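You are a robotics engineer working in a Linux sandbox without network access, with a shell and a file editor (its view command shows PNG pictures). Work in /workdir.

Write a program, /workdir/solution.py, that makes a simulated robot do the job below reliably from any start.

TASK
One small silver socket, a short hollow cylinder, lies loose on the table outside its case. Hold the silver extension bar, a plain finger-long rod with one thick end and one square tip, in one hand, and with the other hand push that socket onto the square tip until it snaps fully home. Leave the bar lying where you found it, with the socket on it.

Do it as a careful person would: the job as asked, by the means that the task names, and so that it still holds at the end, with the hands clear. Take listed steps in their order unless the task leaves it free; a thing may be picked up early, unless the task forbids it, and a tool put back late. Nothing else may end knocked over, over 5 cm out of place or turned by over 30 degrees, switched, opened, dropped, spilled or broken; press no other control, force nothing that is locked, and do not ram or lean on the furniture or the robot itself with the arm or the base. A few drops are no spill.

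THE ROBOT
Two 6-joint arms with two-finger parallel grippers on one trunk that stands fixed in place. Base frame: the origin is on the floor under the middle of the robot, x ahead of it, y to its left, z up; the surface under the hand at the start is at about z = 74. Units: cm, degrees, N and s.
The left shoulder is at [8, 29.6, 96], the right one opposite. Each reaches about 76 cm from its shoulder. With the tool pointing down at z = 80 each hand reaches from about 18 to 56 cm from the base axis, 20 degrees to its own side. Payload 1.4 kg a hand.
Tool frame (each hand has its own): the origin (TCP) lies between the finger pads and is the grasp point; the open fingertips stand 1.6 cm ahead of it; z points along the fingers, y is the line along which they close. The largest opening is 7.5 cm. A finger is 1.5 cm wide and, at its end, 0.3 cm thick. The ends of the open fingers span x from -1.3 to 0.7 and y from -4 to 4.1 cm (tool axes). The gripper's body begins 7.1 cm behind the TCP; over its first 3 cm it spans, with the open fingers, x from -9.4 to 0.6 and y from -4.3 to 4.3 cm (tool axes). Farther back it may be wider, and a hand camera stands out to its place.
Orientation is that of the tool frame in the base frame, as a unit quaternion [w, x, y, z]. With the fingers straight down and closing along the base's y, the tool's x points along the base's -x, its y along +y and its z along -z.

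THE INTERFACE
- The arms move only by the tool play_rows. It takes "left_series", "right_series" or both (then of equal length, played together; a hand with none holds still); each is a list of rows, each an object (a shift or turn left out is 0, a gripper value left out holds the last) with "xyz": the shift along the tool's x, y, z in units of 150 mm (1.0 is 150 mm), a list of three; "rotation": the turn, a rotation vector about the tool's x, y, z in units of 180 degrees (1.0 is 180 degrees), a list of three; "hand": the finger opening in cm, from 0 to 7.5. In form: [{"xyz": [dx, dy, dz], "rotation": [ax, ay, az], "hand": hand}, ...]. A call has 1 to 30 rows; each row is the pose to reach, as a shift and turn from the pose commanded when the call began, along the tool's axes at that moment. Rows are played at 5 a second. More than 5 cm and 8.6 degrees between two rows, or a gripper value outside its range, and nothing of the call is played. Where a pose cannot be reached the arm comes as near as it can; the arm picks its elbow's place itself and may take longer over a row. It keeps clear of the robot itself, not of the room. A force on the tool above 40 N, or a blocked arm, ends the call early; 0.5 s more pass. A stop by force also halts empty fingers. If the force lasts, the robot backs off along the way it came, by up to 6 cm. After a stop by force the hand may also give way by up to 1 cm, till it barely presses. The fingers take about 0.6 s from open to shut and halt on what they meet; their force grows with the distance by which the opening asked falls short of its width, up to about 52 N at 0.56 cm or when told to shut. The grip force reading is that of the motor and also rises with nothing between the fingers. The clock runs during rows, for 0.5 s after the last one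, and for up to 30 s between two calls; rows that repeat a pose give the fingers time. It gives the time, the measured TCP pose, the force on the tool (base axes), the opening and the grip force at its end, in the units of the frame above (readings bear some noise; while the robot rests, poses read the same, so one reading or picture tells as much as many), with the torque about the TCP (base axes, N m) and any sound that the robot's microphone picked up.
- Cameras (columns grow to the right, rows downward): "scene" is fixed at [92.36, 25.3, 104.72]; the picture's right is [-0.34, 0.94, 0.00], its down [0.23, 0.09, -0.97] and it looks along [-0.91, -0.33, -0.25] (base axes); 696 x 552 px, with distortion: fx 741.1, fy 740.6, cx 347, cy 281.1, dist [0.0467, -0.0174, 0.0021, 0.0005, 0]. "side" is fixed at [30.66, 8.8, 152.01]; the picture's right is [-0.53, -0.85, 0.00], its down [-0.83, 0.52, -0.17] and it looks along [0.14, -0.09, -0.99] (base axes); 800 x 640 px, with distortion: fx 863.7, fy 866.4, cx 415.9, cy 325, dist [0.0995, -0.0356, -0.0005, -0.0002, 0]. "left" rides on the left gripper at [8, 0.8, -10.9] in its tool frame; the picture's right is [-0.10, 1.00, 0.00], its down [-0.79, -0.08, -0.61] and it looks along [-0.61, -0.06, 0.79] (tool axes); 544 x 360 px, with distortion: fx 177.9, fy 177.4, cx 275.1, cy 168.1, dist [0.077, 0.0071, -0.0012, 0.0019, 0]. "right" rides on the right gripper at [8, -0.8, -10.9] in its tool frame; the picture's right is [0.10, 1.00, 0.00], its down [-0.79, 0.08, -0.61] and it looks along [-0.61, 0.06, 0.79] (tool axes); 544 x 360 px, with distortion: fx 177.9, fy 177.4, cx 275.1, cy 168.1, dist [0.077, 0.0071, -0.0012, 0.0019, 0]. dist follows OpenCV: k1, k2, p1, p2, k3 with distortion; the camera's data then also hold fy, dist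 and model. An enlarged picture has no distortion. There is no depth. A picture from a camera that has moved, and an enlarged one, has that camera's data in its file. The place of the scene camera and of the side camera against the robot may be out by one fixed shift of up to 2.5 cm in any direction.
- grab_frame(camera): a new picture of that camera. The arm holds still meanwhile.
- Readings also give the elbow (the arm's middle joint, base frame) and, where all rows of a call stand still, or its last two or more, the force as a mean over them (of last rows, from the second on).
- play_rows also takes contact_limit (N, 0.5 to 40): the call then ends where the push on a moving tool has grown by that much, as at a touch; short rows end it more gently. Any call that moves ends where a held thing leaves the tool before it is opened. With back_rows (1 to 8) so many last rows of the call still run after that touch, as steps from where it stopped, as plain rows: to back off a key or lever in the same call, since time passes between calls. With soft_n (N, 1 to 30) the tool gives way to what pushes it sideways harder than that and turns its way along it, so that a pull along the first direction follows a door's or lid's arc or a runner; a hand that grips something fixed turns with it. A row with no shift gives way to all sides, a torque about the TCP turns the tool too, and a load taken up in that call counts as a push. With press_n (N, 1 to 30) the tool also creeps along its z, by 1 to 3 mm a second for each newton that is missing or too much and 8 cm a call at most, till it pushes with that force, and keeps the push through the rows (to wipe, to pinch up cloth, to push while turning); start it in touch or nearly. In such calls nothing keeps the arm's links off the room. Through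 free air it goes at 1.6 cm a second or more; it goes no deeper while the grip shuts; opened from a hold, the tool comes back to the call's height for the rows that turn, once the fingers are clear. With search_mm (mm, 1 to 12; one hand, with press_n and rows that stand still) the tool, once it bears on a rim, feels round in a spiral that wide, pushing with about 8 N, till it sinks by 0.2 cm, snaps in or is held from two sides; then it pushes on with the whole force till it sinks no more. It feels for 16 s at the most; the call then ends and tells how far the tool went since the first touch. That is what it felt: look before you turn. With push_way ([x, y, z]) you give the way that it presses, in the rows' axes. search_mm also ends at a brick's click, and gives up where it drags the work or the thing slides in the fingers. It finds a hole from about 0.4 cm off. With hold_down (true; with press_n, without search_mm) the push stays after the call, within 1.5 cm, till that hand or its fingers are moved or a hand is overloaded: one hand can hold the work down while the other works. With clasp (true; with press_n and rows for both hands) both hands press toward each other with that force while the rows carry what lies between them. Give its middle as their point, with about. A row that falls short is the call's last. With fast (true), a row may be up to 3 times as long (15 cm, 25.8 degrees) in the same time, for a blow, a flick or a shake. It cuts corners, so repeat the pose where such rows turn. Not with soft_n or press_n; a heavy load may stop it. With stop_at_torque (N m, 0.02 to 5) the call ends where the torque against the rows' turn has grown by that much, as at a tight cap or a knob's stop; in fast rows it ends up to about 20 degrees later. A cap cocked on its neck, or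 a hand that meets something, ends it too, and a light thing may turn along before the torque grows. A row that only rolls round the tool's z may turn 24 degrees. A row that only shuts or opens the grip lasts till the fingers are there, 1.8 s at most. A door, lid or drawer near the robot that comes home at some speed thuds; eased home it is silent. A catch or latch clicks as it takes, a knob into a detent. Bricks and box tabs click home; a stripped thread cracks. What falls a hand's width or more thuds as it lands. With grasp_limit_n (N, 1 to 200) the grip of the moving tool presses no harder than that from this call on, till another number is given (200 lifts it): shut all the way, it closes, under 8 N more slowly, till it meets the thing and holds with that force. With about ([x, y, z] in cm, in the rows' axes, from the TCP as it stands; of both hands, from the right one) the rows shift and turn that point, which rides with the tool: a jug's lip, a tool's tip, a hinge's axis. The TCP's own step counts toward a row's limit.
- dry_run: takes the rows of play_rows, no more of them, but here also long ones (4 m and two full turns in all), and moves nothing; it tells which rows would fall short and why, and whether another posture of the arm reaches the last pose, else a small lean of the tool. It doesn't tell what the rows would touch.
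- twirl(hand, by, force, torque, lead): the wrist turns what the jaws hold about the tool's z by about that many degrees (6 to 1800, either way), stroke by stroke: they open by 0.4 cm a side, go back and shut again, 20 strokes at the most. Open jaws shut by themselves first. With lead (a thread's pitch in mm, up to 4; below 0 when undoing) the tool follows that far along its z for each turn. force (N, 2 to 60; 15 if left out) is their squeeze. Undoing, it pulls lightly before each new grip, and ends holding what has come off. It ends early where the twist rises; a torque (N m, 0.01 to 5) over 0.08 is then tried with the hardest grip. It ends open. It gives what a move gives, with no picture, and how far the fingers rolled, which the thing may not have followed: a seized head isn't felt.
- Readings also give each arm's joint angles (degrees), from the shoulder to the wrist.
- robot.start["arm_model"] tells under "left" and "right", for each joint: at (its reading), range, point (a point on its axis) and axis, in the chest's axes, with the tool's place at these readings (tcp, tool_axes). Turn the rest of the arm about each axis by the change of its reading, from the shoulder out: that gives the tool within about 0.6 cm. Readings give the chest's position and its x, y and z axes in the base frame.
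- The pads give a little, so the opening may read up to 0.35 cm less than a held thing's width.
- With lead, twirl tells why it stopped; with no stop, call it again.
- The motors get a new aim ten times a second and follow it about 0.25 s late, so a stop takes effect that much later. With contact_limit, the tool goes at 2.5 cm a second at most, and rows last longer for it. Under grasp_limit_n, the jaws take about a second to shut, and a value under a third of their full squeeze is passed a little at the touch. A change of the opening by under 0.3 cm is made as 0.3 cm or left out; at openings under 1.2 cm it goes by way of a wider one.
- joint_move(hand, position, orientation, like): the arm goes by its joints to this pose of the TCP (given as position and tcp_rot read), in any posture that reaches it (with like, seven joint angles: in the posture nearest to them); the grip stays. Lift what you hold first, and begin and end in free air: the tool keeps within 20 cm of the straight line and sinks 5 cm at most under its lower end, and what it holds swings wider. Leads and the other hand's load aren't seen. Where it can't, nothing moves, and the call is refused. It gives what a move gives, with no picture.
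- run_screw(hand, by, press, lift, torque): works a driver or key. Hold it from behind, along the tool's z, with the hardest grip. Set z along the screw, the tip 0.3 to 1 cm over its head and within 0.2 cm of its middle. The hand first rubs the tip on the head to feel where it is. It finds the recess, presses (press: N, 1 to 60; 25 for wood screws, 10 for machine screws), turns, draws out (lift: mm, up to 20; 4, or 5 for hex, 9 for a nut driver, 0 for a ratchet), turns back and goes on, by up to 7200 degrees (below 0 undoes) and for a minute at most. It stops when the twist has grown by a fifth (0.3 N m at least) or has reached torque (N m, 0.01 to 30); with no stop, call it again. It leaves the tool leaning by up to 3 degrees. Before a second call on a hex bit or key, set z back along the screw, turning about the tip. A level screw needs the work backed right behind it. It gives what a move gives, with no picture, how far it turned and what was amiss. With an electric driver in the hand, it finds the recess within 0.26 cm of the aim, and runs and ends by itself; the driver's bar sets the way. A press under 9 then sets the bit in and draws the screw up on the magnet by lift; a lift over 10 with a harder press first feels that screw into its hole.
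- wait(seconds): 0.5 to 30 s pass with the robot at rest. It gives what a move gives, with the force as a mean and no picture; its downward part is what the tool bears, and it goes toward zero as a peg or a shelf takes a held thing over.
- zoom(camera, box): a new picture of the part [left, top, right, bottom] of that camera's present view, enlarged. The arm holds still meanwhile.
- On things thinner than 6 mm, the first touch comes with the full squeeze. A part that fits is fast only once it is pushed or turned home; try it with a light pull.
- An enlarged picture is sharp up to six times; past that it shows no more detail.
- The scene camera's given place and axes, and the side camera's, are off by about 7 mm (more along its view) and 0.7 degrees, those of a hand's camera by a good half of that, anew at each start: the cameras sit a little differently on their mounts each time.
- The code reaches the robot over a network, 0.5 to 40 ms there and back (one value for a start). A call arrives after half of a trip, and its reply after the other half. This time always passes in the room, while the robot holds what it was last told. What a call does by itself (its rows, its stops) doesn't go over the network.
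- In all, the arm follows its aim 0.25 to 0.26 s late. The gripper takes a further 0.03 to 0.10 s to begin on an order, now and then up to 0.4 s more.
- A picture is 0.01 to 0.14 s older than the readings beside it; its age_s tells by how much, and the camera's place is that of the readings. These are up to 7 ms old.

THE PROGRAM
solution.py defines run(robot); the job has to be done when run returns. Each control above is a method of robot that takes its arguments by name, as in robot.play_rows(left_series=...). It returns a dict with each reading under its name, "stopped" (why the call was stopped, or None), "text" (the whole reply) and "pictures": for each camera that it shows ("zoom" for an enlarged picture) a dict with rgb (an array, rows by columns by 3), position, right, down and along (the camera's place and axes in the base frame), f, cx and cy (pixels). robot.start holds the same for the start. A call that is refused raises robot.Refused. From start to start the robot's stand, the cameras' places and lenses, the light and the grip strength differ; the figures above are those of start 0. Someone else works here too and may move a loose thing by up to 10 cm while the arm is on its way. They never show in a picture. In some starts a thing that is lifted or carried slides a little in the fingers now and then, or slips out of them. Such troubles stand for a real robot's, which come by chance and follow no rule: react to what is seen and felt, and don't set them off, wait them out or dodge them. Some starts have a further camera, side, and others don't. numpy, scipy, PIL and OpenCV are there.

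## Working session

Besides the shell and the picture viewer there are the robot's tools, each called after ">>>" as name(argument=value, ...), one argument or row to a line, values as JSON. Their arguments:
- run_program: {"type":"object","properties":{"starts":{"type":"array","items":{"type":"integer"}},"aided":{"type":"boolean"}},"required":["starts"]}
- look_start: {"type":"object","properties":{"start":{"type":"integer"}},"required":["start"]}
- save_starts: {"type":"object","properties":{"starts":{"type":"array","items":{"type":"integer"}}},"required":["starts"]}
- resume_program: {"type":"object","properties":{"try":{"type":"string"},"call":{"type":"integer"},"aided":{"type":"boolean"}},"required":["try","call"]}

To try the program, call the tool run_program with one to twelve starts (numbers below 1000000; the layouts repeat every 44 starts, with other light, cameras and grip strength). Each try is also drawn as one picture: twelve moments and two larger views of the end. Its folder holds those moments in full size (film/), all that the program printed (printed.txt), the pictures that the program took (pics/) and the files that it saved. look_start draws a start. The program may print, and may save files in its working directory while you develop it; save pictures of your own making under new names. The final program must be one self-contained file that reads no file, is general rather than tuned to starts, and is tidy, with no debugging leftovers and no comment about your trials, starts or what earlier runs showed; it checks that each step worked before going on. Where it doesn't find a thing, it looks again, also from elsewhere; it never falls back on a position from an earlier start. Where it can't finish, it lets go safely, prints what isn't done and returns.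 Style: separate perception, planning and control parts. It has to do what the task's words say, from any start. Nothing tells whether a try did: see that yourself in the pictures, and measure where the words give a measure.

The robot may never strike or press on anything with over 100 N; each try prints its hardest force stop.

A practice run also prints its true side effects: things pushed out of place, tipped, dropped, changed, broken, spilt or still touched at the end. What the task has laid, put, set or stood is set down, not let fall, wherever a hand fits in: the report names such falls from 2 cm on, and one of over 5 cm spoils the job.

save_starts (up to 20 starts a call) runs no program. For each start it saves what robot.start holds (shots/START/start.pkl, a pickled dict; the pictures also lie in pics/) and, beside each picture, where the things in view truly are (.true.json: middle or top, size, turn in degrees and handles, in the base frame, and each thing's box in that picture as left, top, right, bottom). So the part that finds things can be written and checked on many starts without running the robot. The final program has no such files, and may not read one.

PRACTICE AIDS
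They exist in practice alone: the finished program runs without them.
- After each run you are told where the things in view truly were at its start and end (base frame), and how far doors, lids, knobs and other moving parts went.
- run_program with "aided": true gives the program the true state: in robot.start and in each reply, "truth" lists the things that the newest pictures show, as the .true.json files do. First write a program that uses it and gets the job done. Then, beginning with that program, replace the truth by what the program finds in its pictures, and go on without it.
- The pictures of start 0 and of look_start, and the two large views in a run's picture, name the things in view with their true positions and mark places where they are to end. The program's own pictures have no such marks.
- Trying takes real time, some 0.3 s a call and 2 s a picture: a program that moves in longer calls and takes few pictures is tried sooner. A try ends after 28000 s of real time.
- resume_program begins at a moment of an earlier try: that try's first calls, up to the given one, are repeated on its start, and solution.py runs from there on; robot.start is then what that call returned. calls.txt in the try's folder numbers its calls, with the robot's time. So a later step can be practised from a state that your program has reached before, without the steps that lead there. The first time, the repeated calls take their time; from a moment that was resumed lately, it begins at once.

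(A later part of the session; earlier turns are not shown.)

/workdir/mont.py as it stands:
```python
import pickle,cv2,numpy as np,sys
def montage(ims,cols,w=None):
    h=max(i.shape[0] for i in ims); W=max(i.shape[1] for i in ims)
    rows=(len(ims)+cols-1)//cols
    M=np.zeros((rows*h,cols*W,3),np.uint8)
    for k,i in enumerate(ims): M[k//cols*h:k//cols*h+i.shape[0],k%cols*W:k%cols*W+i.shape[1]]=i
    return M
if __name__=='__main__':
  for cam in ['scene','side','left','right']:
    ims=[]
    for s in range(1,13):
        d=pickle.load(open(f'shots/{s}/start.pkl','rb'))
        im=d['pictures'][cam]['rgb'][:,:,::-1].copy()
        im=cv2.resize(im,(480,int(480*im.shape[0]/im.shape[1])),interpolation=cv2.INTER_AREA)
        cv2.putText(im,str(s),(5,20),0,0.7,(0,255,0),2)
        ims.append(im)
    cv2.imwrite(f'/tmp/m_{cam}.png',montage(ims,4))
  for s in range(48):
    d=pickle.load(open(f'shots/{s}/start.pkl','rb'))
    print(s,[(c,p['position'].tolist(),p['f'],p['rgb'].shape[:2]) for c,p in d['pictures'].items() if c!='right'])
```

View /tmp/m_scene.png

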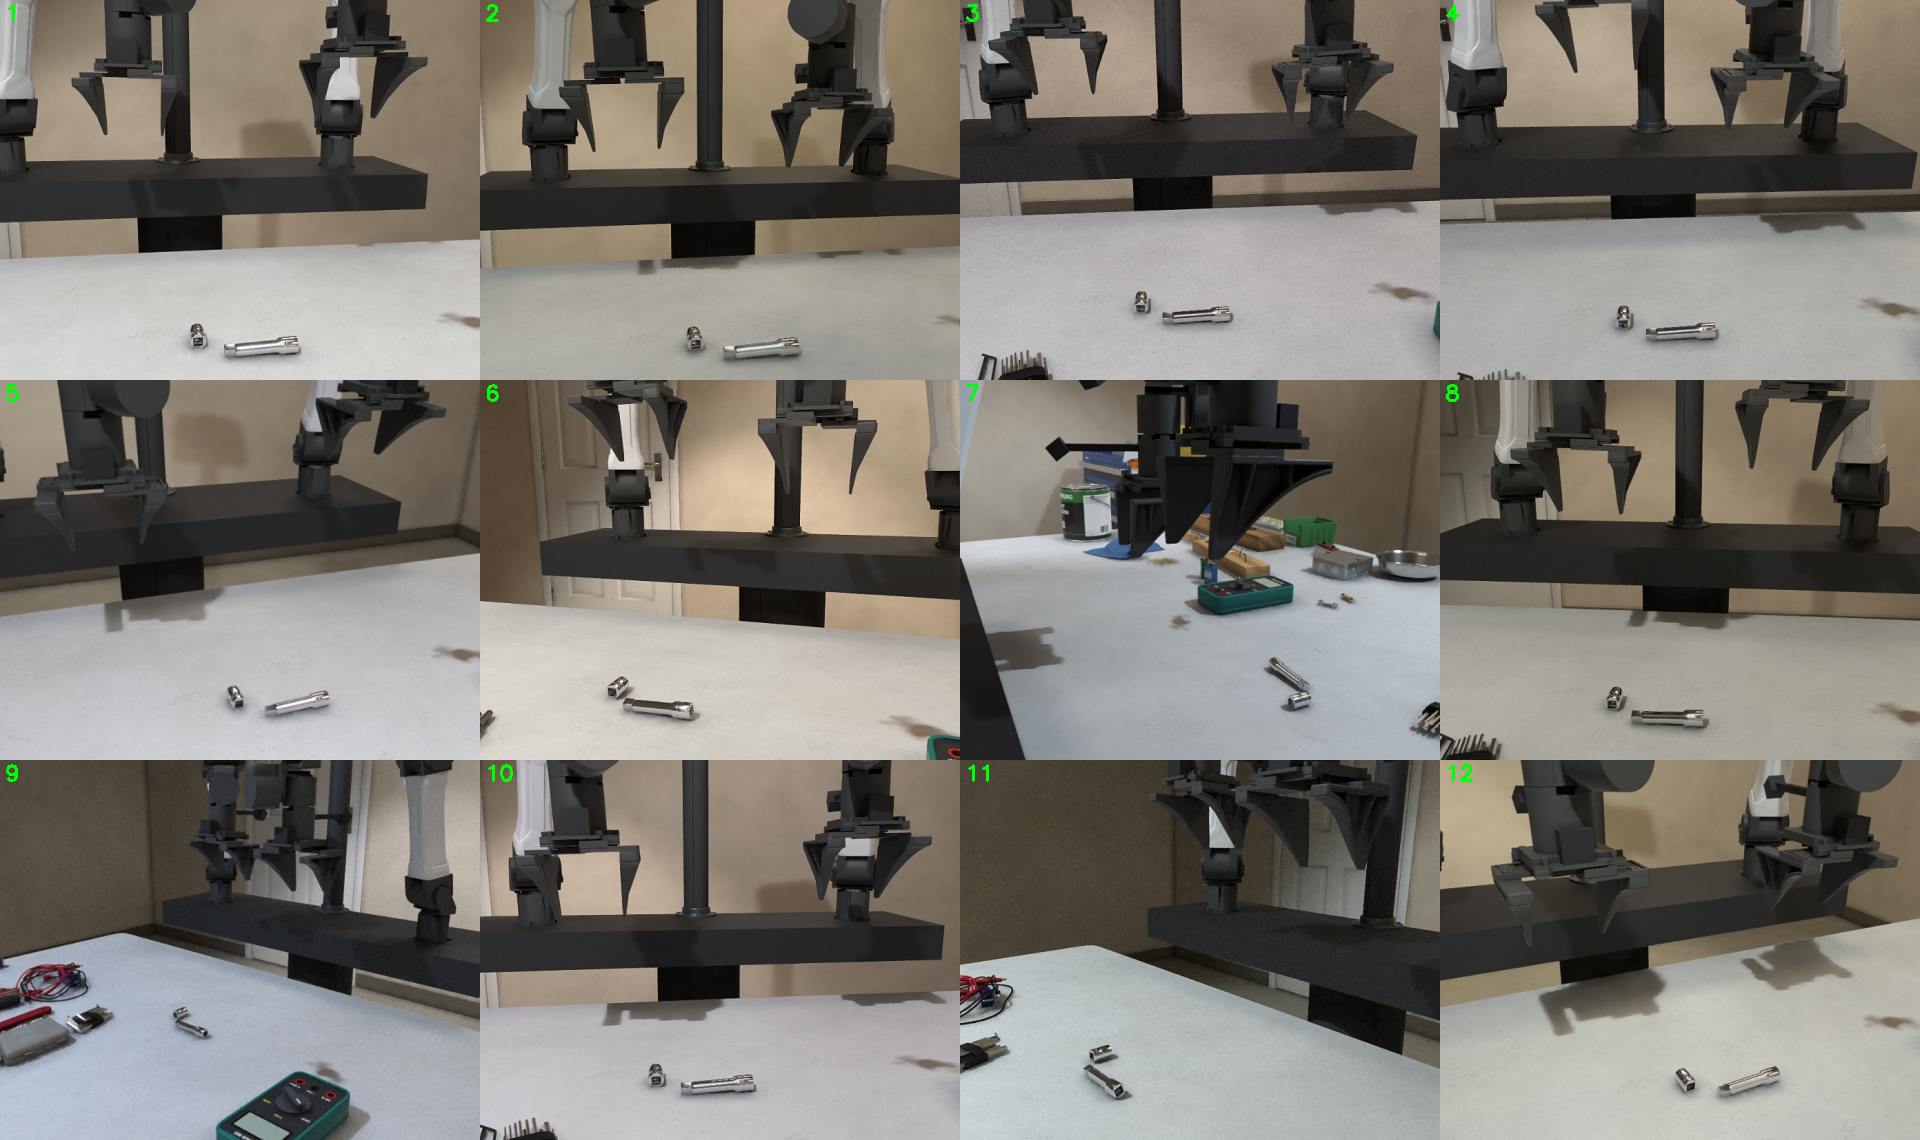

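View /tmp/m_side.png

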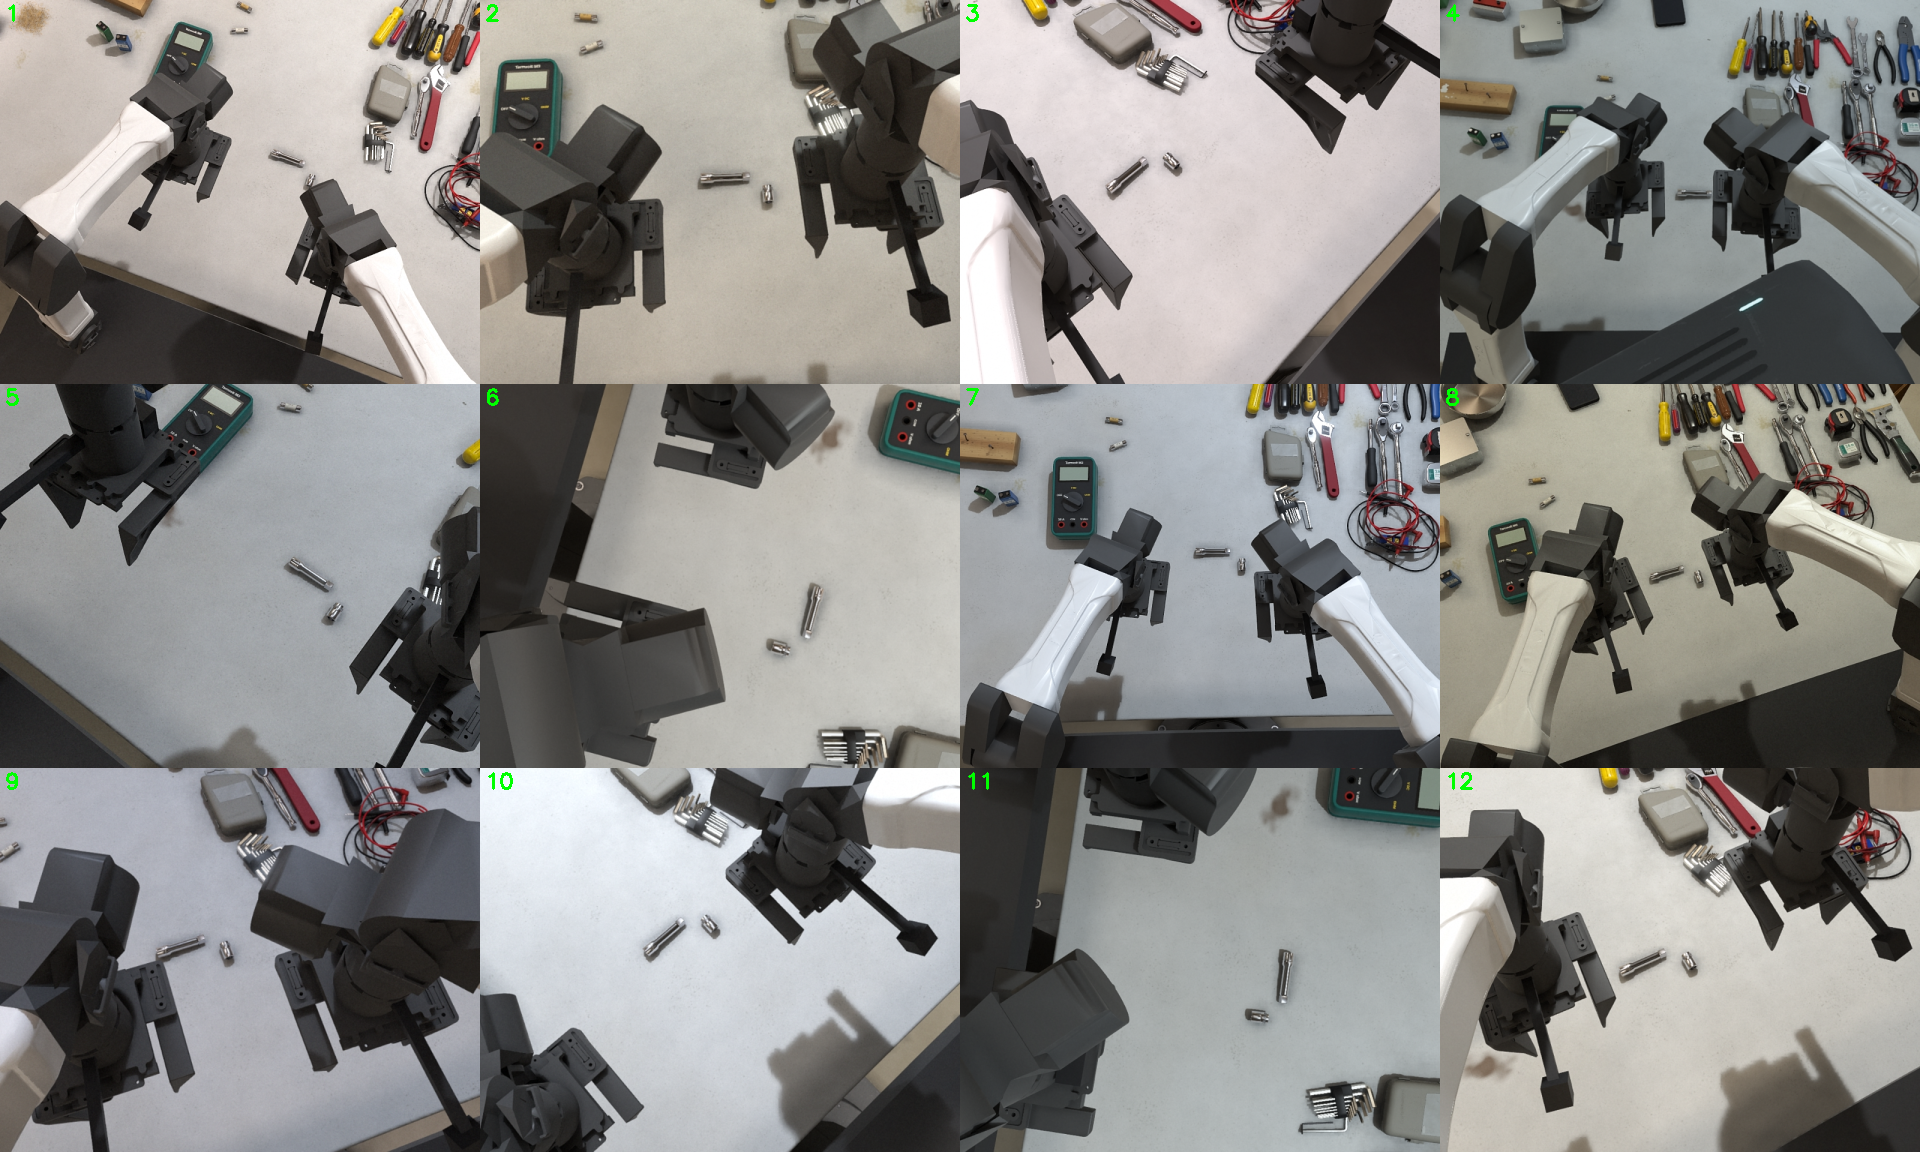

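View /tmp/m_left.png

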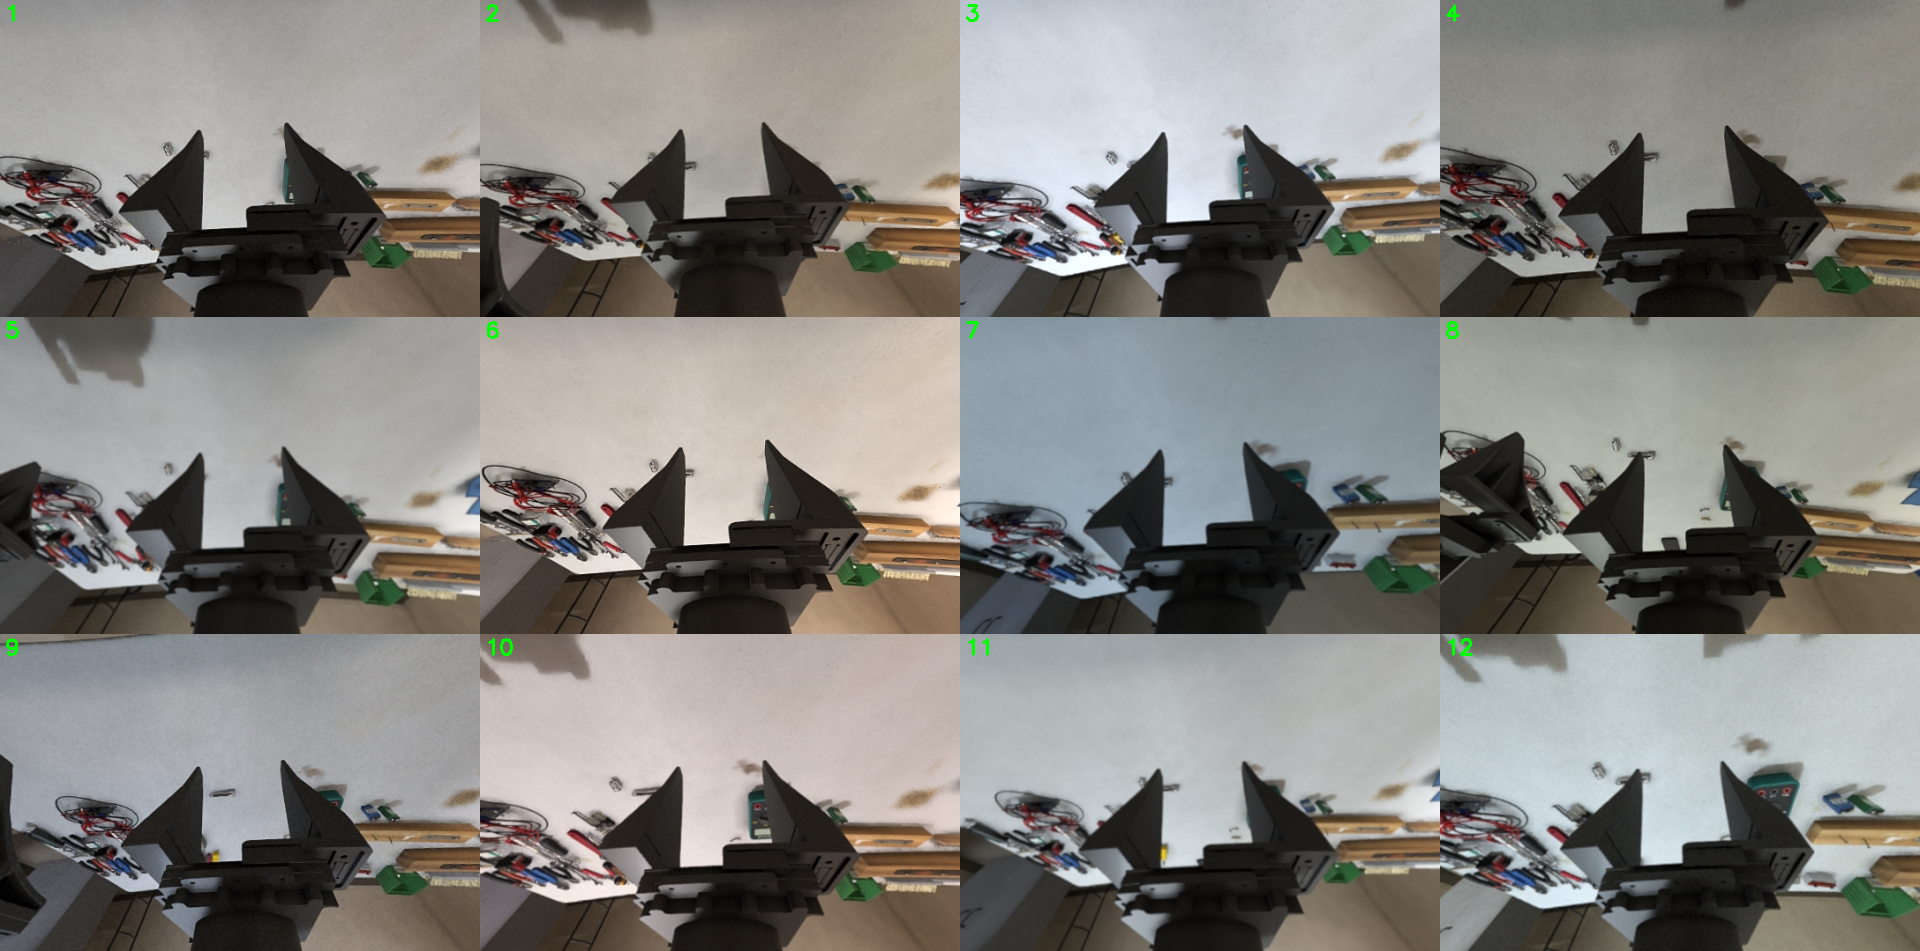

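```bash
mkdir -p /workdir/dev && cd /workdir/dev && cat > kin.py <<'E'
import numpy as np, pickle
from scipy.spatial.transform import Rotation as Rot
def rot(v): return Rot.from_rotvec(v).as_matrix()
def unit(v): v=np.asarray(v,float); return v/np.linalg.norm(v)
def T(R=np.eye(3),p=(0,0,0)):
    M=np.eye(4); M[:3,:3]=R; M[:3,3]=p; return M
def axrot(a,t):
    K=np.array([[0,-a[2],a[1]],[a[2],0,-a[0]],[-a[1],a[0],0]])
    return np.eye(3)+np.sin(t)*K+(1-np.cos(t))*K@K
class Arm:
    def __init__(s,start,hand):
        m=start['arm_model'][hand]
        s.idx=[i for i,a in enumerate(m['axis']) if np.linalg.norm(a)>0.5]
        C=T(np.array(start['chest axes']).T,start['chest position'])
        s.at=np.radians([m['at'][i] for i in s.idx])
        s.rng=np.radians([m['range'][i] for i in s.idx])
        s.pt=[C[:3,:3]@m['point'][i]+C[:3,3] for i in s.idx]
        s.ax=[unit(C[:3,:3]@m['axis'][i]) for i in s.idx]
        u,_,vt=np.linalg.svd(np.array(m['tool_axes']).T)
        s.tool=C@T(u@vt,m['tcp'])
    def fk(s,q,full=False):
        M=np.eye(4); P=[];A=[]
        for p,a,d in zip(s.pt,s.ax,q-s.at):
            P.append(M[:3,:3]@p+M[:3,3]);A.append(M[:3,:3]@a)
            R=axrot(a,d); M=M@T(R,p-R@p)
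        M=M@s.tool
        return (M,np.array(P),np.array(A)) if full else M
    def jac(s,q):
        M,P,A=s.fk(q,True)
        return M,np.vstack([np.cross(A,M[:3,3]-P).T,A.T])
    def ik(s,G,q=None,n=60):
        q=s.at.copy() if q is None else q.copy()
        W=np.array([1,1,1,20,20,20.])
        for _ in range(n):
            M,J=s.jac(q)
            e=np.r_[G[:3,3]-M[:3,3],Rot.from_matrix(G[:3,:3]@M[:3,:3].T).as_rotvec()]*W
            if np.linalg.norm(e)<0.01: break
            J=J*W[:,None]
            d=np.linalg.solve(J.T@J+1.0*np.eye(6),J.T@e)
            d*=min(1,0.4/np.abs(d).max())
            q=np.clip(q+d,s.rng[:,0],s.rng[:,1])
        return q,np.linalg.norm(e)
    def margin(s,q): return np.degrees(np.minimum(q-s.rng[:,0],s.rng[:,1]-q).min())
def grasp_R(d,tilt,side,roll=0):
    """d horizontal object direction; side=+1: d on tool +x side; tilt>0 fingers lean along d"""
    d=unit(d); dn=np.array([0,0,-1.])
    dn=rot(d*np.radians(roll))@dn
    t=np.radians(tilt)
    z=np.cos(t)*dn+np.sin(t)*d
    x=side*(np.cos(t)*d-np.sin(t)*dn)
    return np.c_[x,np.cross(z,x),z]
E
cat > t1.py <<'E'
from kin import *
st=pickle.load(open('../shots/0/start.pkl','rb'))
A={h:Arm(st,h) for h in ('left','right')}
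np.set_printoptions(precision=0,suppress=True,linewidth=200)
for name,pts,d in (('bar',[(48,3),(53,8),(53,-2),(53,3),(60,-6)],(0,-1,0)),('sock',[(44.7,-5),(49.7,0),(49.7,-10),(57,5)],(1,0,0))):
  for h in A:
    for side in (1,-1):
      for p in pts:
        out=[]
        for roll in (-25,0,25):
          ok=[]
          for tilt in range(-40,50,10):
            G=T(grasp_R(d,tilt,side,roll),[p[0],p[1],75.6])
            q,e=A[h].ik(G)
            if e<0.1: ok.append((tilt,int(A[h].margin(q))))
          out.append(f'roll{roll}:'+' '.join(f'{a}({b})' for a,b in ok))
        print(name,h,side,p,' | '.join(out))
E
python3 t1.py
```

```text
bar left 1 (48, 3) roll-25:20(3) 30(8) 40(7) | roll0:10(2) 20(4) 30(5) 40(6) | roll25:10(1) 20(4) 30(6) 40(8)
bar left 1 (53, 8) roll-25: | roll0:-10(4) 0(7) 10(10) 20(12) 30(14) 40(15) | roll25:-10(1) 0(6) 10(9) 20(12) 30(14) 40(16)
bar left 1 (53, -2) roll-25: | roll0:10(0) 20(1) 30(1) 40(1) | roll25:20(2) 30(3) 40(4)
bar left 1 (53, 3) roll-25: | roll0:0(2) 10(4) 20(6) 30(7) 40(8) | roll25:0(0) 10(4) 20(7) 30(9) 40(10)
bar left 1 (60, -6) roll-25: | roll0: | roll25:10(0) 20(2) 30(3) 40(3)
bar left -1 (48, 3) roll-25:40(14) | roll0:0(19) 10(34) 20(45) 30(55) 40(52) | roll25:-20(32) -10(49) 0(63) 10(63) 20(60) 30(58) 40(56)
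bar left -1 (53, 8) roll-25: | roll0:10(25) 20(36) 30(44) 40(50) | roll25:-20(37) -10(53) 0(58) 10(55) 20(52) 30(50) 40(48)
bar left -1 (53, -2) roll-25: | roll0:30(35) 40(50) | roll25:0(43) 10(54) 20(60) 30(59) 40(58)
bar left -1 (53, 3) roll-25: | roll0:20(30) 30(42) 40(51) | roll25:-10(41) 0(55) 10(60) 20(57) 30(55) 40(54)
bar left -1 (60, -6) roll-25: | roll0: | roll25:30(39) 40(46)
bar right 1 (48, 3) roll-25: | roll0:-40(54) -30(51) -20(37) -10(11) | roll25:-40(62) -30(63) -20(65) -10(61) 0(52) 10(32)
bar right 1 (53, 8) roll-25: | roll0:-40(28) | roll25:-40(58) -30(55) -20(50) -10(30)
bar right 1 (53, -2) roll-25: | roll0:-40(51) -30(41) -20(27) | roll25:-40(55) -30(56) -20(58) -10(60) 0(53) 10(37)
bar right 1 (53, 3) roll-25: | roll0:-40(48) -30(30) | roll25:-40(59) -30(60) -20(58) -10(52) 0(36)
bar right 1 (60, -6) roll-25: | roll0: | roll25:-40(48) -30(49) -20(51) -10(51) 0(38)
bar right -1 (48, 3) roll-25:-30(0) | roll0: | roll25:-40(1) -30(0)
bar right -1 (53, 8) roll-25: | roll0: | roll25:
bar right -1 (53, -2) roll-25: | roll0:-40(6) -30(6) -20(5) -10(3) 0(1) | roll25:-40(8) -30(8) -20(6) -10(3) 0(0)
bar right -1 (53, 3) roll-25: | roll0:-40(0) -30(0) -20(0) | roll25:-40(3) -30(3) -20(1)
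bar right -1 (60, -6) roll-25: | roll0: | roll25:-40(15) -30(14) -20(12) -10(10) 0(7) 10(3)
sock left 1 (44.7, -5) roll-25: | roll0: | roll25:
sock left 1 (49.7, 0) roll-25: | roll0: | roll25:
sock left 1 (49.7, -10) roll-25: | roll0: | roll25:
sock left 1 (57, 5) roll-25: | roll0: | roll25:
sock left -1 (44.7, -5) roll-25:-10(20) 0(47) 10(61) 20(67) 30(70) 40(66) | roll0:10(27) 20(46) 30(61) 40(59) | roll25:40(40)
sock left -1 (49.7, 0) roll-25:0(36) 10(57) 20(64) 30(68) 40(69) | roll0:10(22) 20(46) 30(61) 40(63) | roll25:30(27) 40(44)
sock left -1 (49.7, -10) roll-25:10(31) 20(52) 30(57) 40(60) | roll0:30(24) 40(49) | roll25:
sock left -1 (57, 5) roll-25:10(28) 20(53) 30(60) 40(64) | roll0:20(25) 30(53) 40(60) | roll25:40(47)
sock right 1 (44.7, -5) roll-25: | roll0: | roll25:
sock right 1 (49.7, 0) roll-25: | roll0: | roll25:
sock right 1 (49.7, -10) roll-25: | roll0: | roll25:
sock right 1 (57, 5) roll-25: | roll0: | roll25:
sock right -1 (44.7, -5) roll-25:10(12) 20(32) 30(50) 40(44) | roll0:-10(4) 0(29) 10(46) 20(61) 30(70) 40(63) | roll25:-20(2) -10(33) 0(52) 10(69) 20(68) 30(58) 40(49)
sock right -1 (49.7, 0) roll-25:30(27) 40(44) | roll0:10(22) 20(46) 30(61) 40(63) | roll25:0(36) 10(56) 20(64) 30(68) 40(69)
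sock right -1 (49.7, -10) roll-25:10(10) 20(36) 30(52) 40(48) | roll0:0(21) 10(42) 20(60) 30(72) 40(67) | roll25:-10(14) 0(41) 10(61) 20(70) 30(66) 40(56)
sock right -1 (57, 5) roll-25: | roll0:40(41) | roll25:20(29) 30(50) 40(55)
```

```bash
cd /workdir && cat > solution.py <<'E'
import numpy as np, cv2, time
def proj(c,p):
    v=np.array(p)-c['position']; z=v@c['along']
    return c['cx']+c['f']*(v@c['right'])/z, c['cy']+c['f']*(v@c['down'])/z
def run(robot):
    s=robot.start
    print(s['truth'][:3] if 'truth' in s else None)
    print([a for a in dir(robot) if not a.startswith('_')])
    for cam in ('scene','side'):
        c=s['pictures'][cam]
        u,v=proj(c,[47,-1,74.8])
        r=robot.zoom(camera=cam,box=[int(u-70),int(v-55),int(u+70),int(v+55)])
        print(r['text'][:600]); print({k:(v if k!='rgb' else v.shape) for k,v in r['pictures']['zoom'].items()})
    r=robot.zoom(camera='left',box=[215,100,335,220]); print({k:(v if k!='rgb' else v.shape) for k,v in r['pictures']['zoom'].items()})
    r=robot.play_rows(left_series=[{'xyz':[0,0,0.1],'hand':1.6}]*3)
    print(r['text']); print(r.keys(), r['pictures'].keys())
    r=robot.dry_run(left_series=[{'xyz':[-2,0,0.1]}])
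    print(r)
    r=robot.grab_frame(camera='left'); print(r['text'], r.keys())
    r=robot.grab_frame(camera='scene')
    r=robot.wait(seconds=0.5); print(r['text'])
E
```

```text
(no output)
```

>>> run_program(
  starts=[0],
  aided=true,
)

```text
start 0: the program ran to its end; ended at 2 s after 8 calls; force stops 0; side effects: none; picture: runs/004_start0/film.png
truly, at the start (base frame, cm): extension bar middle [48.0, 1.2, 74.7], turned 0.0 degrees; 10 mm socket middle [44.7, -5.0, 74.8], turned -90.0 degrees; 2.1 mm hex key middle [54.8, -19.6, 74.4], turned -170.0 degrees; multimeter dial middle [58.6, 31.0, 77.9], turned to -60.0 degrees (shut -60.0, open 60.0); 2.2 mm hex key middle [56.6, -17.0, 75.7], turned -74.0 degrees; 3 mm hex key middle [56.7, -15.9, 75.7], turned -74.0 degrees; 2.5 mm hex key middle [56.7, -16.5, 75.7], turned -74.0 degrees; 2 mm hex key middle [56.7, -17.2, 75.7], turned -74.0 degrees; 1.5 mm hex key middle [56.8, -17.6, 75.7], turned -74.0 degrees; 1.3 mm hex key middle [56.8, -17.9, 75.7], turned -74.0 degrees; 4 mm hex key middle [55.8, -19.0, 74.2], turned 8.0 degrees; hex key holder middle [58.0, -15.3, 74.9], turned -74.0 degrees; 4.5 mm hex key middle [57.7, -16.6, 75.2], turned -74.0 degrees; 5 mm hex key middle [57.8, -15.9, 75.2], turned -74.0 degrees; 3.5 mm hex key middle [57.8, -17.8, 75.2], turned -74.0 degrees; 6 mm hex key middle [57.8, -15.0, 75.2], turned -74.0 degrees
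truly, at the end (base frame, cm): extension bar middle [48.0, 1.2, 74.7], turned 0.0 degrees; 10 mm socket middle [44.7, -5.0, 74.8], turned -90.0 degrees; multimeter dial middle [58.6, 31.0, 77.9], turned to -60.0 degrees (shut -60.0, open 60.0); 2.1 mm hex key middle [54.8, -19.6, 74.4], turned -170.0 degrees; 2.2 mm hex key middle [56.6, -17.0, 75.7], turned -74.0 degrees; 3 mm hex key middle [56.7, -15.9, 75.7], turned -74.0 degrees; 2.5 mm hex key middle [56.7, -16.5, 75.7], turned -74.0 degrees; 2 mm hex key middle [56.7, -17.2, 75.7], turned -74.0 degrees; 1.5 mm hex key middle [56.8, -17.6, 75.7], turned -74.0 degrees; 1.3 mm hex key middle [56.8, -17.9, 75.7], turned -74.0 degrees; 4 mm hex key middle [55.8, -19.0, 74.2], turned 8.0 degrees; multimeter middle [60.0, 31.0, 75.7], turned -90.0 degrees; hex key holder middle [58.0, -15.3, 74.9], turned -74.0 degrees; 4.5 mm hex key middle [57.7, -16.6, 75.2], turned -74.0 degrees; 5 mm hex key middle [57.8, -15.9, 75.2], turned -74.0 degrees; 3.5 mm hex key middle [57.8, -17.8, 75.2], turned -74.0 degrees
truly, parts that move: multimeter dial turns from -60 (shut) to 60 (open) degrees: -60 at the start, -60 to -60 on the way, -60 at the end
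top_z': [74.0, 74.8]}, {'name': '2.2 mm hex key', 'centre': [56.6, -17.0, 75.7], 'size': [1.6, 0.8, 5.4], 'yaw': -74.0, 'tilt': 90, 'foot_top_z': [75.3, 76.1]}, {'name': '3 mm hex key', 'centre': [56.7, -15.9, 75.7], 'size': [2.0, 0.9, 6.0], 'yaw': -74.0, 'tilt': 90, 'foot_top_z': [75.3, 76.2]}, {'name': '2.5 mm hex key', 'centre': [56.7, -16.5, 75.7], 'size': [1.9, 0.9, 5.6], 'yaw': -74.0, 'tilt': 90, 'foot_top_z': [75.3, 76.2]}, {'name': '2 mm hex key', 'centre': [56.7, -17.2, 75.7], 'size': [1.4, 0.8, 4.9], 'yaw': -74.0, 'tilt': 90, 'foot_top_z': [75.3, 76.1]}, {'name': '1.5 mm hex key', 'centre': [56.8, -17.6, 75.7], 'size': [1.3, 0.7, 4.5], 'yaw': -74.0, 'tilt': 90, 'foot_top_z': [75.4, 76.1]}, {'name': '1.3 mm hex key', 'centre': [56.8, -17.9, 75.7], 'size': [1.1, 0.7, 4.2], 'yaw': -74.0, 'tilt': 90, 'foot_top_z': [75.4, 76.0]}, {'name': '4 mm hex key', 'centre': [55.8, -19.0, 74.2], 'size': [6.9, 2.2, 0.4], 'yaw': 8.0, 'tilt': 0, 'foot_top_z': [74.0, 74.4]}, {'name': 'multimeter', 'centre': [60.0, 31.0, 75.7], 'size': [9.0, 17.8, 3.4], 'yaw': -90.0, 'tilt': 0, 'foot_top_z': [74.0, 77.4]}, {'name': 'hex key holder', 'centre': [58.0, -15.3, 74.9], 'size': [4.5, 1.9, 3.1], 'yaw': -74.0, 'tilt': 90, 'foot_top_z': [74.0, 75.9]}, {'name': '4.5 mm hex key', 'centre': [57.7, -16.6, 75.2], 'size': [2.5, 1.7, 7.0], 'yaw': -74.0, 'tilt': 90, 'foot_top_z': [74.3, 76.1]}, {'name': '5 mm hex key', 'centre': [57.8, -15.9, 75.2], 'size': [2.9, 1.8, 7.7], 'yaw': -74.0, 'tilt': 90, 'foot_top_z': [74.3, 76.1]}, {'name': '3.5 mm hex key', 'centre': [57.8, -17.8, 75.2], 'size': [1.7, 1.6, 6.0], 'yaw': -74.0, 'tilt': 90, 'foot_top_z': [74.4, 76.0]}], 'pictures': {}}
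taken dict_keys(['stopped', 'text', 'taken', 'truth', 'pictures'])
clock: 2.4
left_position: [39.78, 21.9, 91.19]
left_tcp_rot: [0.008, -0.001, 1.0, 0.002]
left_wrist_force: [0.0, -0.6, 1.2]
left_mean force: [0.41, 0.19, 1.68]
left_moment: [0.0, 0.03, 0.0]
left_width: 1.58
left_gripper_force: 0.0
left_joint angles: [12.1, 26.7, 0.0, 86.9, 65.6, 90.3, 12.2]
left_elbow: [19.6, 27.08, 119.59]
right_position: [36.81, -14.14, 92.14]
right_tcp_rot: [0.001, 0.0, 1.0, 0.004]
right_wrist_force: [-0.2, 1.0, -0.2]
right_mean force: [0.13, -0.07, -0.04]
right_moment: [0.01, 0.0, 0.01]
right_width: 7.5
right_gripper_force: 0.1
right_joint angles: [24.1, 25.9, 0.0, 86.0, 67.8, 89.5, 24.0]
right_elbow: [18.39, -24.5, 119.8]
chest position: [-0.01, -0.0, 95.99]
chest axes: [[1.0, 0.0, 0.0], [0.0, 1.0, 0.0], [0.0, 0.0, 1.0]]
```

```bash
cd /workdir/runs/004_start0; ls . pics film; cat calls.txt | cut -c1-300; cut -c1-700 printed.txt | head -70
```

```text
.:
calls.txt
film
film.png
pics
printed.txt
solution.py

film:
00_0s.png
01_0s.png
02_0s.png
03_1s.png
04_1s.png
05_1s.png
06_1s.png
07_1s.png
08_1s.png
09_2s.png
10_2s.png
11_2s.png

pics:
000_left.json
000_left.png
000_right.json
000_right.png
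000_scene.json
000_scene.png
000_side.json
000_side.png
001_zoom.json
001_zoom.png
002_zoom.json
002_zoom.png
003_zoom.json
003_zoom.png
006_left.json
006_left.png
007_scene.json
007_scene.png
1 0.1 s zoom
2 0.1 s zoom
3 0.1 s zoom
4 1.3 s play_rows
5 1.3 s dry_run
6 1.3 s grab_frame
7 1.4 s grab_frame
8 2.4 s wait
[{'name': 'extension bar', 'centre': [48.0, 1.2, 74.7], 'size': [1.6, 1.7, 7.5], 'yaw': 0.0, 'tilt': 92, 'foot_top_z': [73.5, 76.0]}, {'name': '10 mm socket', 'centre': [44.7, -5.0, 74.8], 'size': [1.6, 1.6, 2.5], 'yaw': -90.0, 'tilt': 90, 'foot_top_z': [74.0, 75.6]}, {'name': '2.1 mm hex key', 'centre': [54.8, -19.6, 74.4], 'size': [4.8, 1.4, 0.8], 'yaw': -170.0, 'tilt': 1, 'foot_top_z': [74.0, 74.8]}]
['Refused', 'start']
4.99 times; it has an f, cx and cy of its own
{'position': array([ 92.36,  25.3 , 104.72]), 'right': array([-0.3412,  0.94  ,  0.    ]), 'down': array([ 0.2341,  0.085 , -0.9685]), 'along': array([-0.9104, -0.3304, -0.249 ]), 'f': 3701.1, 'cx': 943.9, 'cy': -756.9, 'age_s': 0.072, 'rgb': (549, 696, 3)}
5.72 times; it has an f, cx and cy of its own
{'position': array([ 30.66,   8.8 , 152.01]), 'right': array([-0.5324, -0.8465,  0.    ]), 'down': array([-0.8344,  0.5248, -0.1687]), 'along': array([ 0.1428, -0.0898, -0.9857]), 'f': 4937.9, 'cx': 427.9, 'cy': 678.1, 'age_s': 0.071, 'rgb': (640, 800, 3)}
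{'position': array([ 31.64,  22.63, 103.09]), 'right': array([0.0963, 0.9954, 0.0054]), 'down': array([ 0.785 , -0.0793,  0.6145]), 'along': array([ 0.612 , -0.0548, -0.7889]), 'f': 535.0, 'cx': 272.5, 'cy': 202.6, 'age_s': 0.046, 'rgb': (358, 544, 3)}
clock: 1.3
left_position: [39.79, 21.9, 91.2]
left_tcp_rot: [0.008, -0.001, 1.0, 0.002]
left_wrist_force: [-0.7, -0.1, 1.6]
left_mean force: [0.78, -0.25, 1.93]
left_moment: [0.0, 0.01, -0.03]
left_width: 1.58
left_gripper_force: 0.0
left_joint angles: [12.1, 26.7, 0.0, 86.9, 65.6, 90.3, 12.2]
left_elbow: [19.5, 27.09, 119.6]
right_position: [36.81, -14.14, 92.14]
right_tcp_rot: [0.001, 0.0, 1.0, 0.004]
right_wrist_force: [0.5, -0.5, 1.1]
right_mean force: [0.24, -0.09, 0.1]
right_moment: [0.01, -0.01, 0.0]
right_width: 7.5
right_gripper_force: 0.0
right_joint angles: [24.1, 25.9, 0.0, 86.0, 67.8, 89.5, 24.0]
right_elbow: [18.39, -24.5, 119.8]
left joints allow a turn about the tool's z of: [130.0, -110.0]
chest position: [-0.01, -0.0, 95.99]
chest axes: [[1.0, 0.0, 0.0], [0.0, 1.0, 0.0], [0.0, 0.0, 1.0]]
dict_keys(['stopped', 'text', 'clock', 'left_position', 'left_tcp_rot', 'left_wrist_force', 'left_mean force', 'left_moment', 'left_width', 'left_gripper_force', 'left_joint angles', 'left_elbow', 'right_position', 'right_tcp_rot', 'right_wrist_force', 'right_mean force', 'right_moment', 'right_width', 'right_gripper_force', 'right_joint angles', 'right_elbow', "left joints allow a turn about the tool's z of", 'chest position', 'chest axes', 'truth', 'pictures']) dict_keys([])
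{'stopped': None, 'text': 'left hand would fall short: row 1 (row 1: joint 4 at its end (1 is at the shoulder); short by 19.0 cm and 0.0 degrees; no clear posture reaches the last pose from here)', 'left hand would fall short': 'row 1 (row 1: joint 4 at its end (1 is at the shoulder); short by 19.0 cm and 0.0 degrees; no clear posture reaches the last pose from here)', 'truth': [{'name': 'extension bar', 'centre': [48.0, 1.2, 74.7], 'size': [1.6, 1.7, 7.5], 'yaw': 0.0, 'tilt': 92, 'foot_top_z': [73.5, 76.0]}, {'name': '10 mm socket', 'centre': [44.7, -5.0, 74.8], 'size': [1.6, 1.6, 2.5], 'yaw': -90.0, 'tilt': 90, 'foot_top_z': [74.0, 75.6]}, {'name': 'multimeter dial', 'centre': [58.6, 31.0,
taken dict_keys(['stopped', 'text', 'taken', 'truth', 'pictures'])
clock: 2.4
left_position: [39.78, 21.9, 91.19]
left_tcp_rot: [0.008, -0.001, 1.0, 0.002]
left_wrist_force: [0.0, -0.6, 1.2]
left_mean force: [0.41, 0.19, 1.68]
left_moment: [0.0, 0.03, 0.0]
left_width: 1.58
left_gripper_force: 0.0
left_joint angles: [12.1, 26.7, 0.0, 86.9, 65.6, 90.3, 12.2]
left_elbow: [19.6, 27.08, 119.59]
right_position: [36.81, -14.14, 92.14]
right_tcp_rot: [0.001, 0.0, 1.0, 0.004]
right_wrist_force: [-0.2, 1.0, -0.2]
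right_mean force: [0.13, -0.07, -0.04]
right_moment: [0.01, 0.0, 0.01]
right_width: 7.5
right_gripper_force: 0.1
right_joint angles: [24.1, 25.9, 0.0, 86.0, 67.8, 89.5, 24.0]
right_elbow: [18.39, -24.5, 119.8]
chest position: [-0.01, -0.0, 95.99]
chest axes: [[1.0, 0.0, 0.0], [0.0, 1.0, 0.0], [0.0, 0.0, 1.0]]
```

```bash
cd /workdir; python3 -c "
from mont import *
d='runs/004_start0/pics/'
cv2.imwrite('/tmp/a.png',montage([cv2.imread(d+f) for f in ['001_zoom.png','002_zoom.png','006_left.png','007_scene.png']],2))"
```

```text
(no output)
```

View /tmp/a.png

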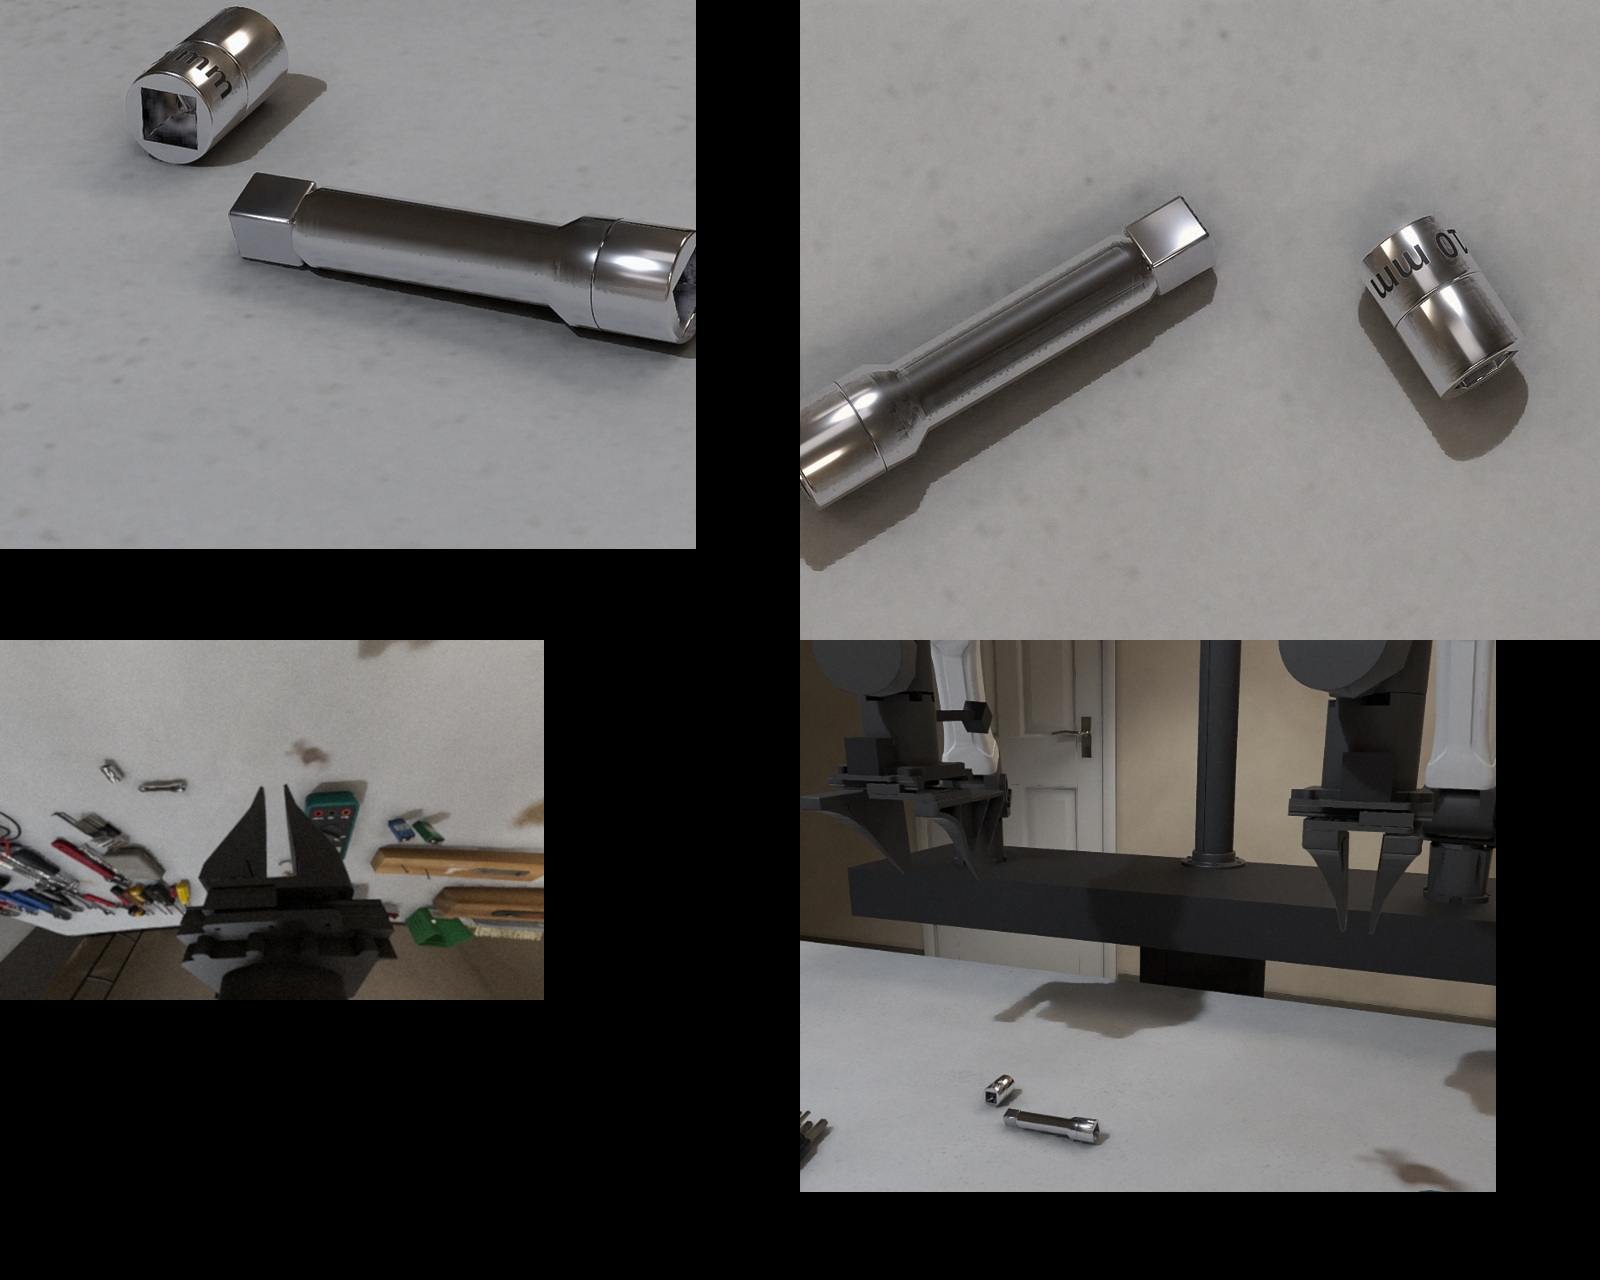

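```bash
cd /workdir/dev && cat > base.py <<'E'
class Rig:
    def __init__(s,robot):
        s.robot=robot; s.last=robot.start; s.log=[]
        s.arm={h:Arm(robot.start,h) for h in ('left','right')} if 'arm_model' in robot.start else None
        s.cmd={h:s.pose(h) for h in ('left','right')}
    def pose(s,h):
        w,x,y,z=s.last[h+'_tcp_rot']
        return T(Rot.from_quat([x,y,z,w]).as_matrix(),s.last[h+'_position'])
    def q(s,h):
        return np.radians(np.array(s.last[h+'_joint angles'])[s.arm[h].idx])
    def note(s,r,tag=None):
        s.last=r
        s.log.append(dict(tag=tag,cmd={h:s.cmd[h].copy() for h in s.cmd},r={k:v for k,v in r.items() if k not in('pictures','truth')}))
        return r
    def jmove(s,h,G,tag=None):
        x,y,z,w=Rot.from_matrix(G[:3,:3]).as_quat()
        r=s.robot.joint_move(hand=h,position=[float(v) for v in G[:3,3]],orientation=[float(v) for v in (w,x,y,z)])
        s.cmd[h]=G.copy()
        return s.note(r,tag)
    def play(s,paths,hand=None,tag=None,**kw):
        args={}
        for h,P in paths.items():
            inv=np.linalg.inv(s.cmd[h]); rows=[]
            for G in P:
                D=inv@G
                row={'xyz':(D[:3,3]/15).tolist(),'rotation':(Rot.from_matrix(D[:3,:3]).as_rotvec()/np.pi).tolist()}
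                if hand and h in hand: row['hand']=float(hand[h])
                rows.append(row)
            args[h+'_series']=rows
        r=s.robot.play_rows(**args,**kw)
        for h,P in paths.items(): s.cmd[h]=P[-1].copy()
        return s.note(r,tag)
    def go(s,goals,hand=None,step=3.,deg=7.,hold=1,tag=None,**kw):
        n=1
        for h,G in goals.items():
            D=np.linalg.inv(s.cmd[h])@G
            n=max(n,int(np.ceil(max(np.linalg.norm(D[:3,3])/step,np.degrees(Rot.from_matrix(D[:3,:3]).magnitude())/deg))))
        paths={}
        for h,G in goals.items():
            A=s.cmd[h]; v=Rot.from_matrix(A[:3,:3].T@G[:3,:3]).as_rotvec()
            paths[h]=[T(A[:3,:3]@rot(v*k/n),A[:3,3]+(G[:3,3]-A[:3,3])*k/n) for k in range(1,n+1)]+[G]*hold
        for i in range(0,n+hold,30):
            r=s.play({h:P[i:i+30] for h,P in paths.items()},hand,tag,**kw)
            if r['stopped']: print('STOP',r['stopped']); break
        return r
E
cat > e1.py <<'E'
def run(robot):
    R=Rig(robot)
    G={'left':T(grasp_R((0,-1,0),30,-1,0),[40,10,92]),'right':T(grasp_R((0,1,0),30,-1,0),[40,-10,92])}
    for h in G:
        r=R.jmove(h,G[h],'jm'); print(r['text'])
    q0={h:R.arm[h].ik(G[h])[0] for h in G}
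    for j in range(6):
        amp=[0.25,0.25,0.25,0.5,0.5,0.5][j]
        seq=list(range(1,9))+list(range(7,-9,-1))+list(range(-7,1))
        for k in seq:
            dq=np.zeros(6); dq[j]=np.radians(amp*k)
            R.play({h:[R.arm[h].fk(q0[h]+dq)]*2 for h in G},tag=('stair',j,amp*k))
    for k in range(4):
        R.note(robot.wait(seconds=3),'wait')
    pickle.dump((R.log,{k:v for k,v in robot.start.items() if k!='pictures'}),open('log.pkl','wb'))
E
cat kin.py base.py e1.py > ../solution.py
```

```text
(no output)
```

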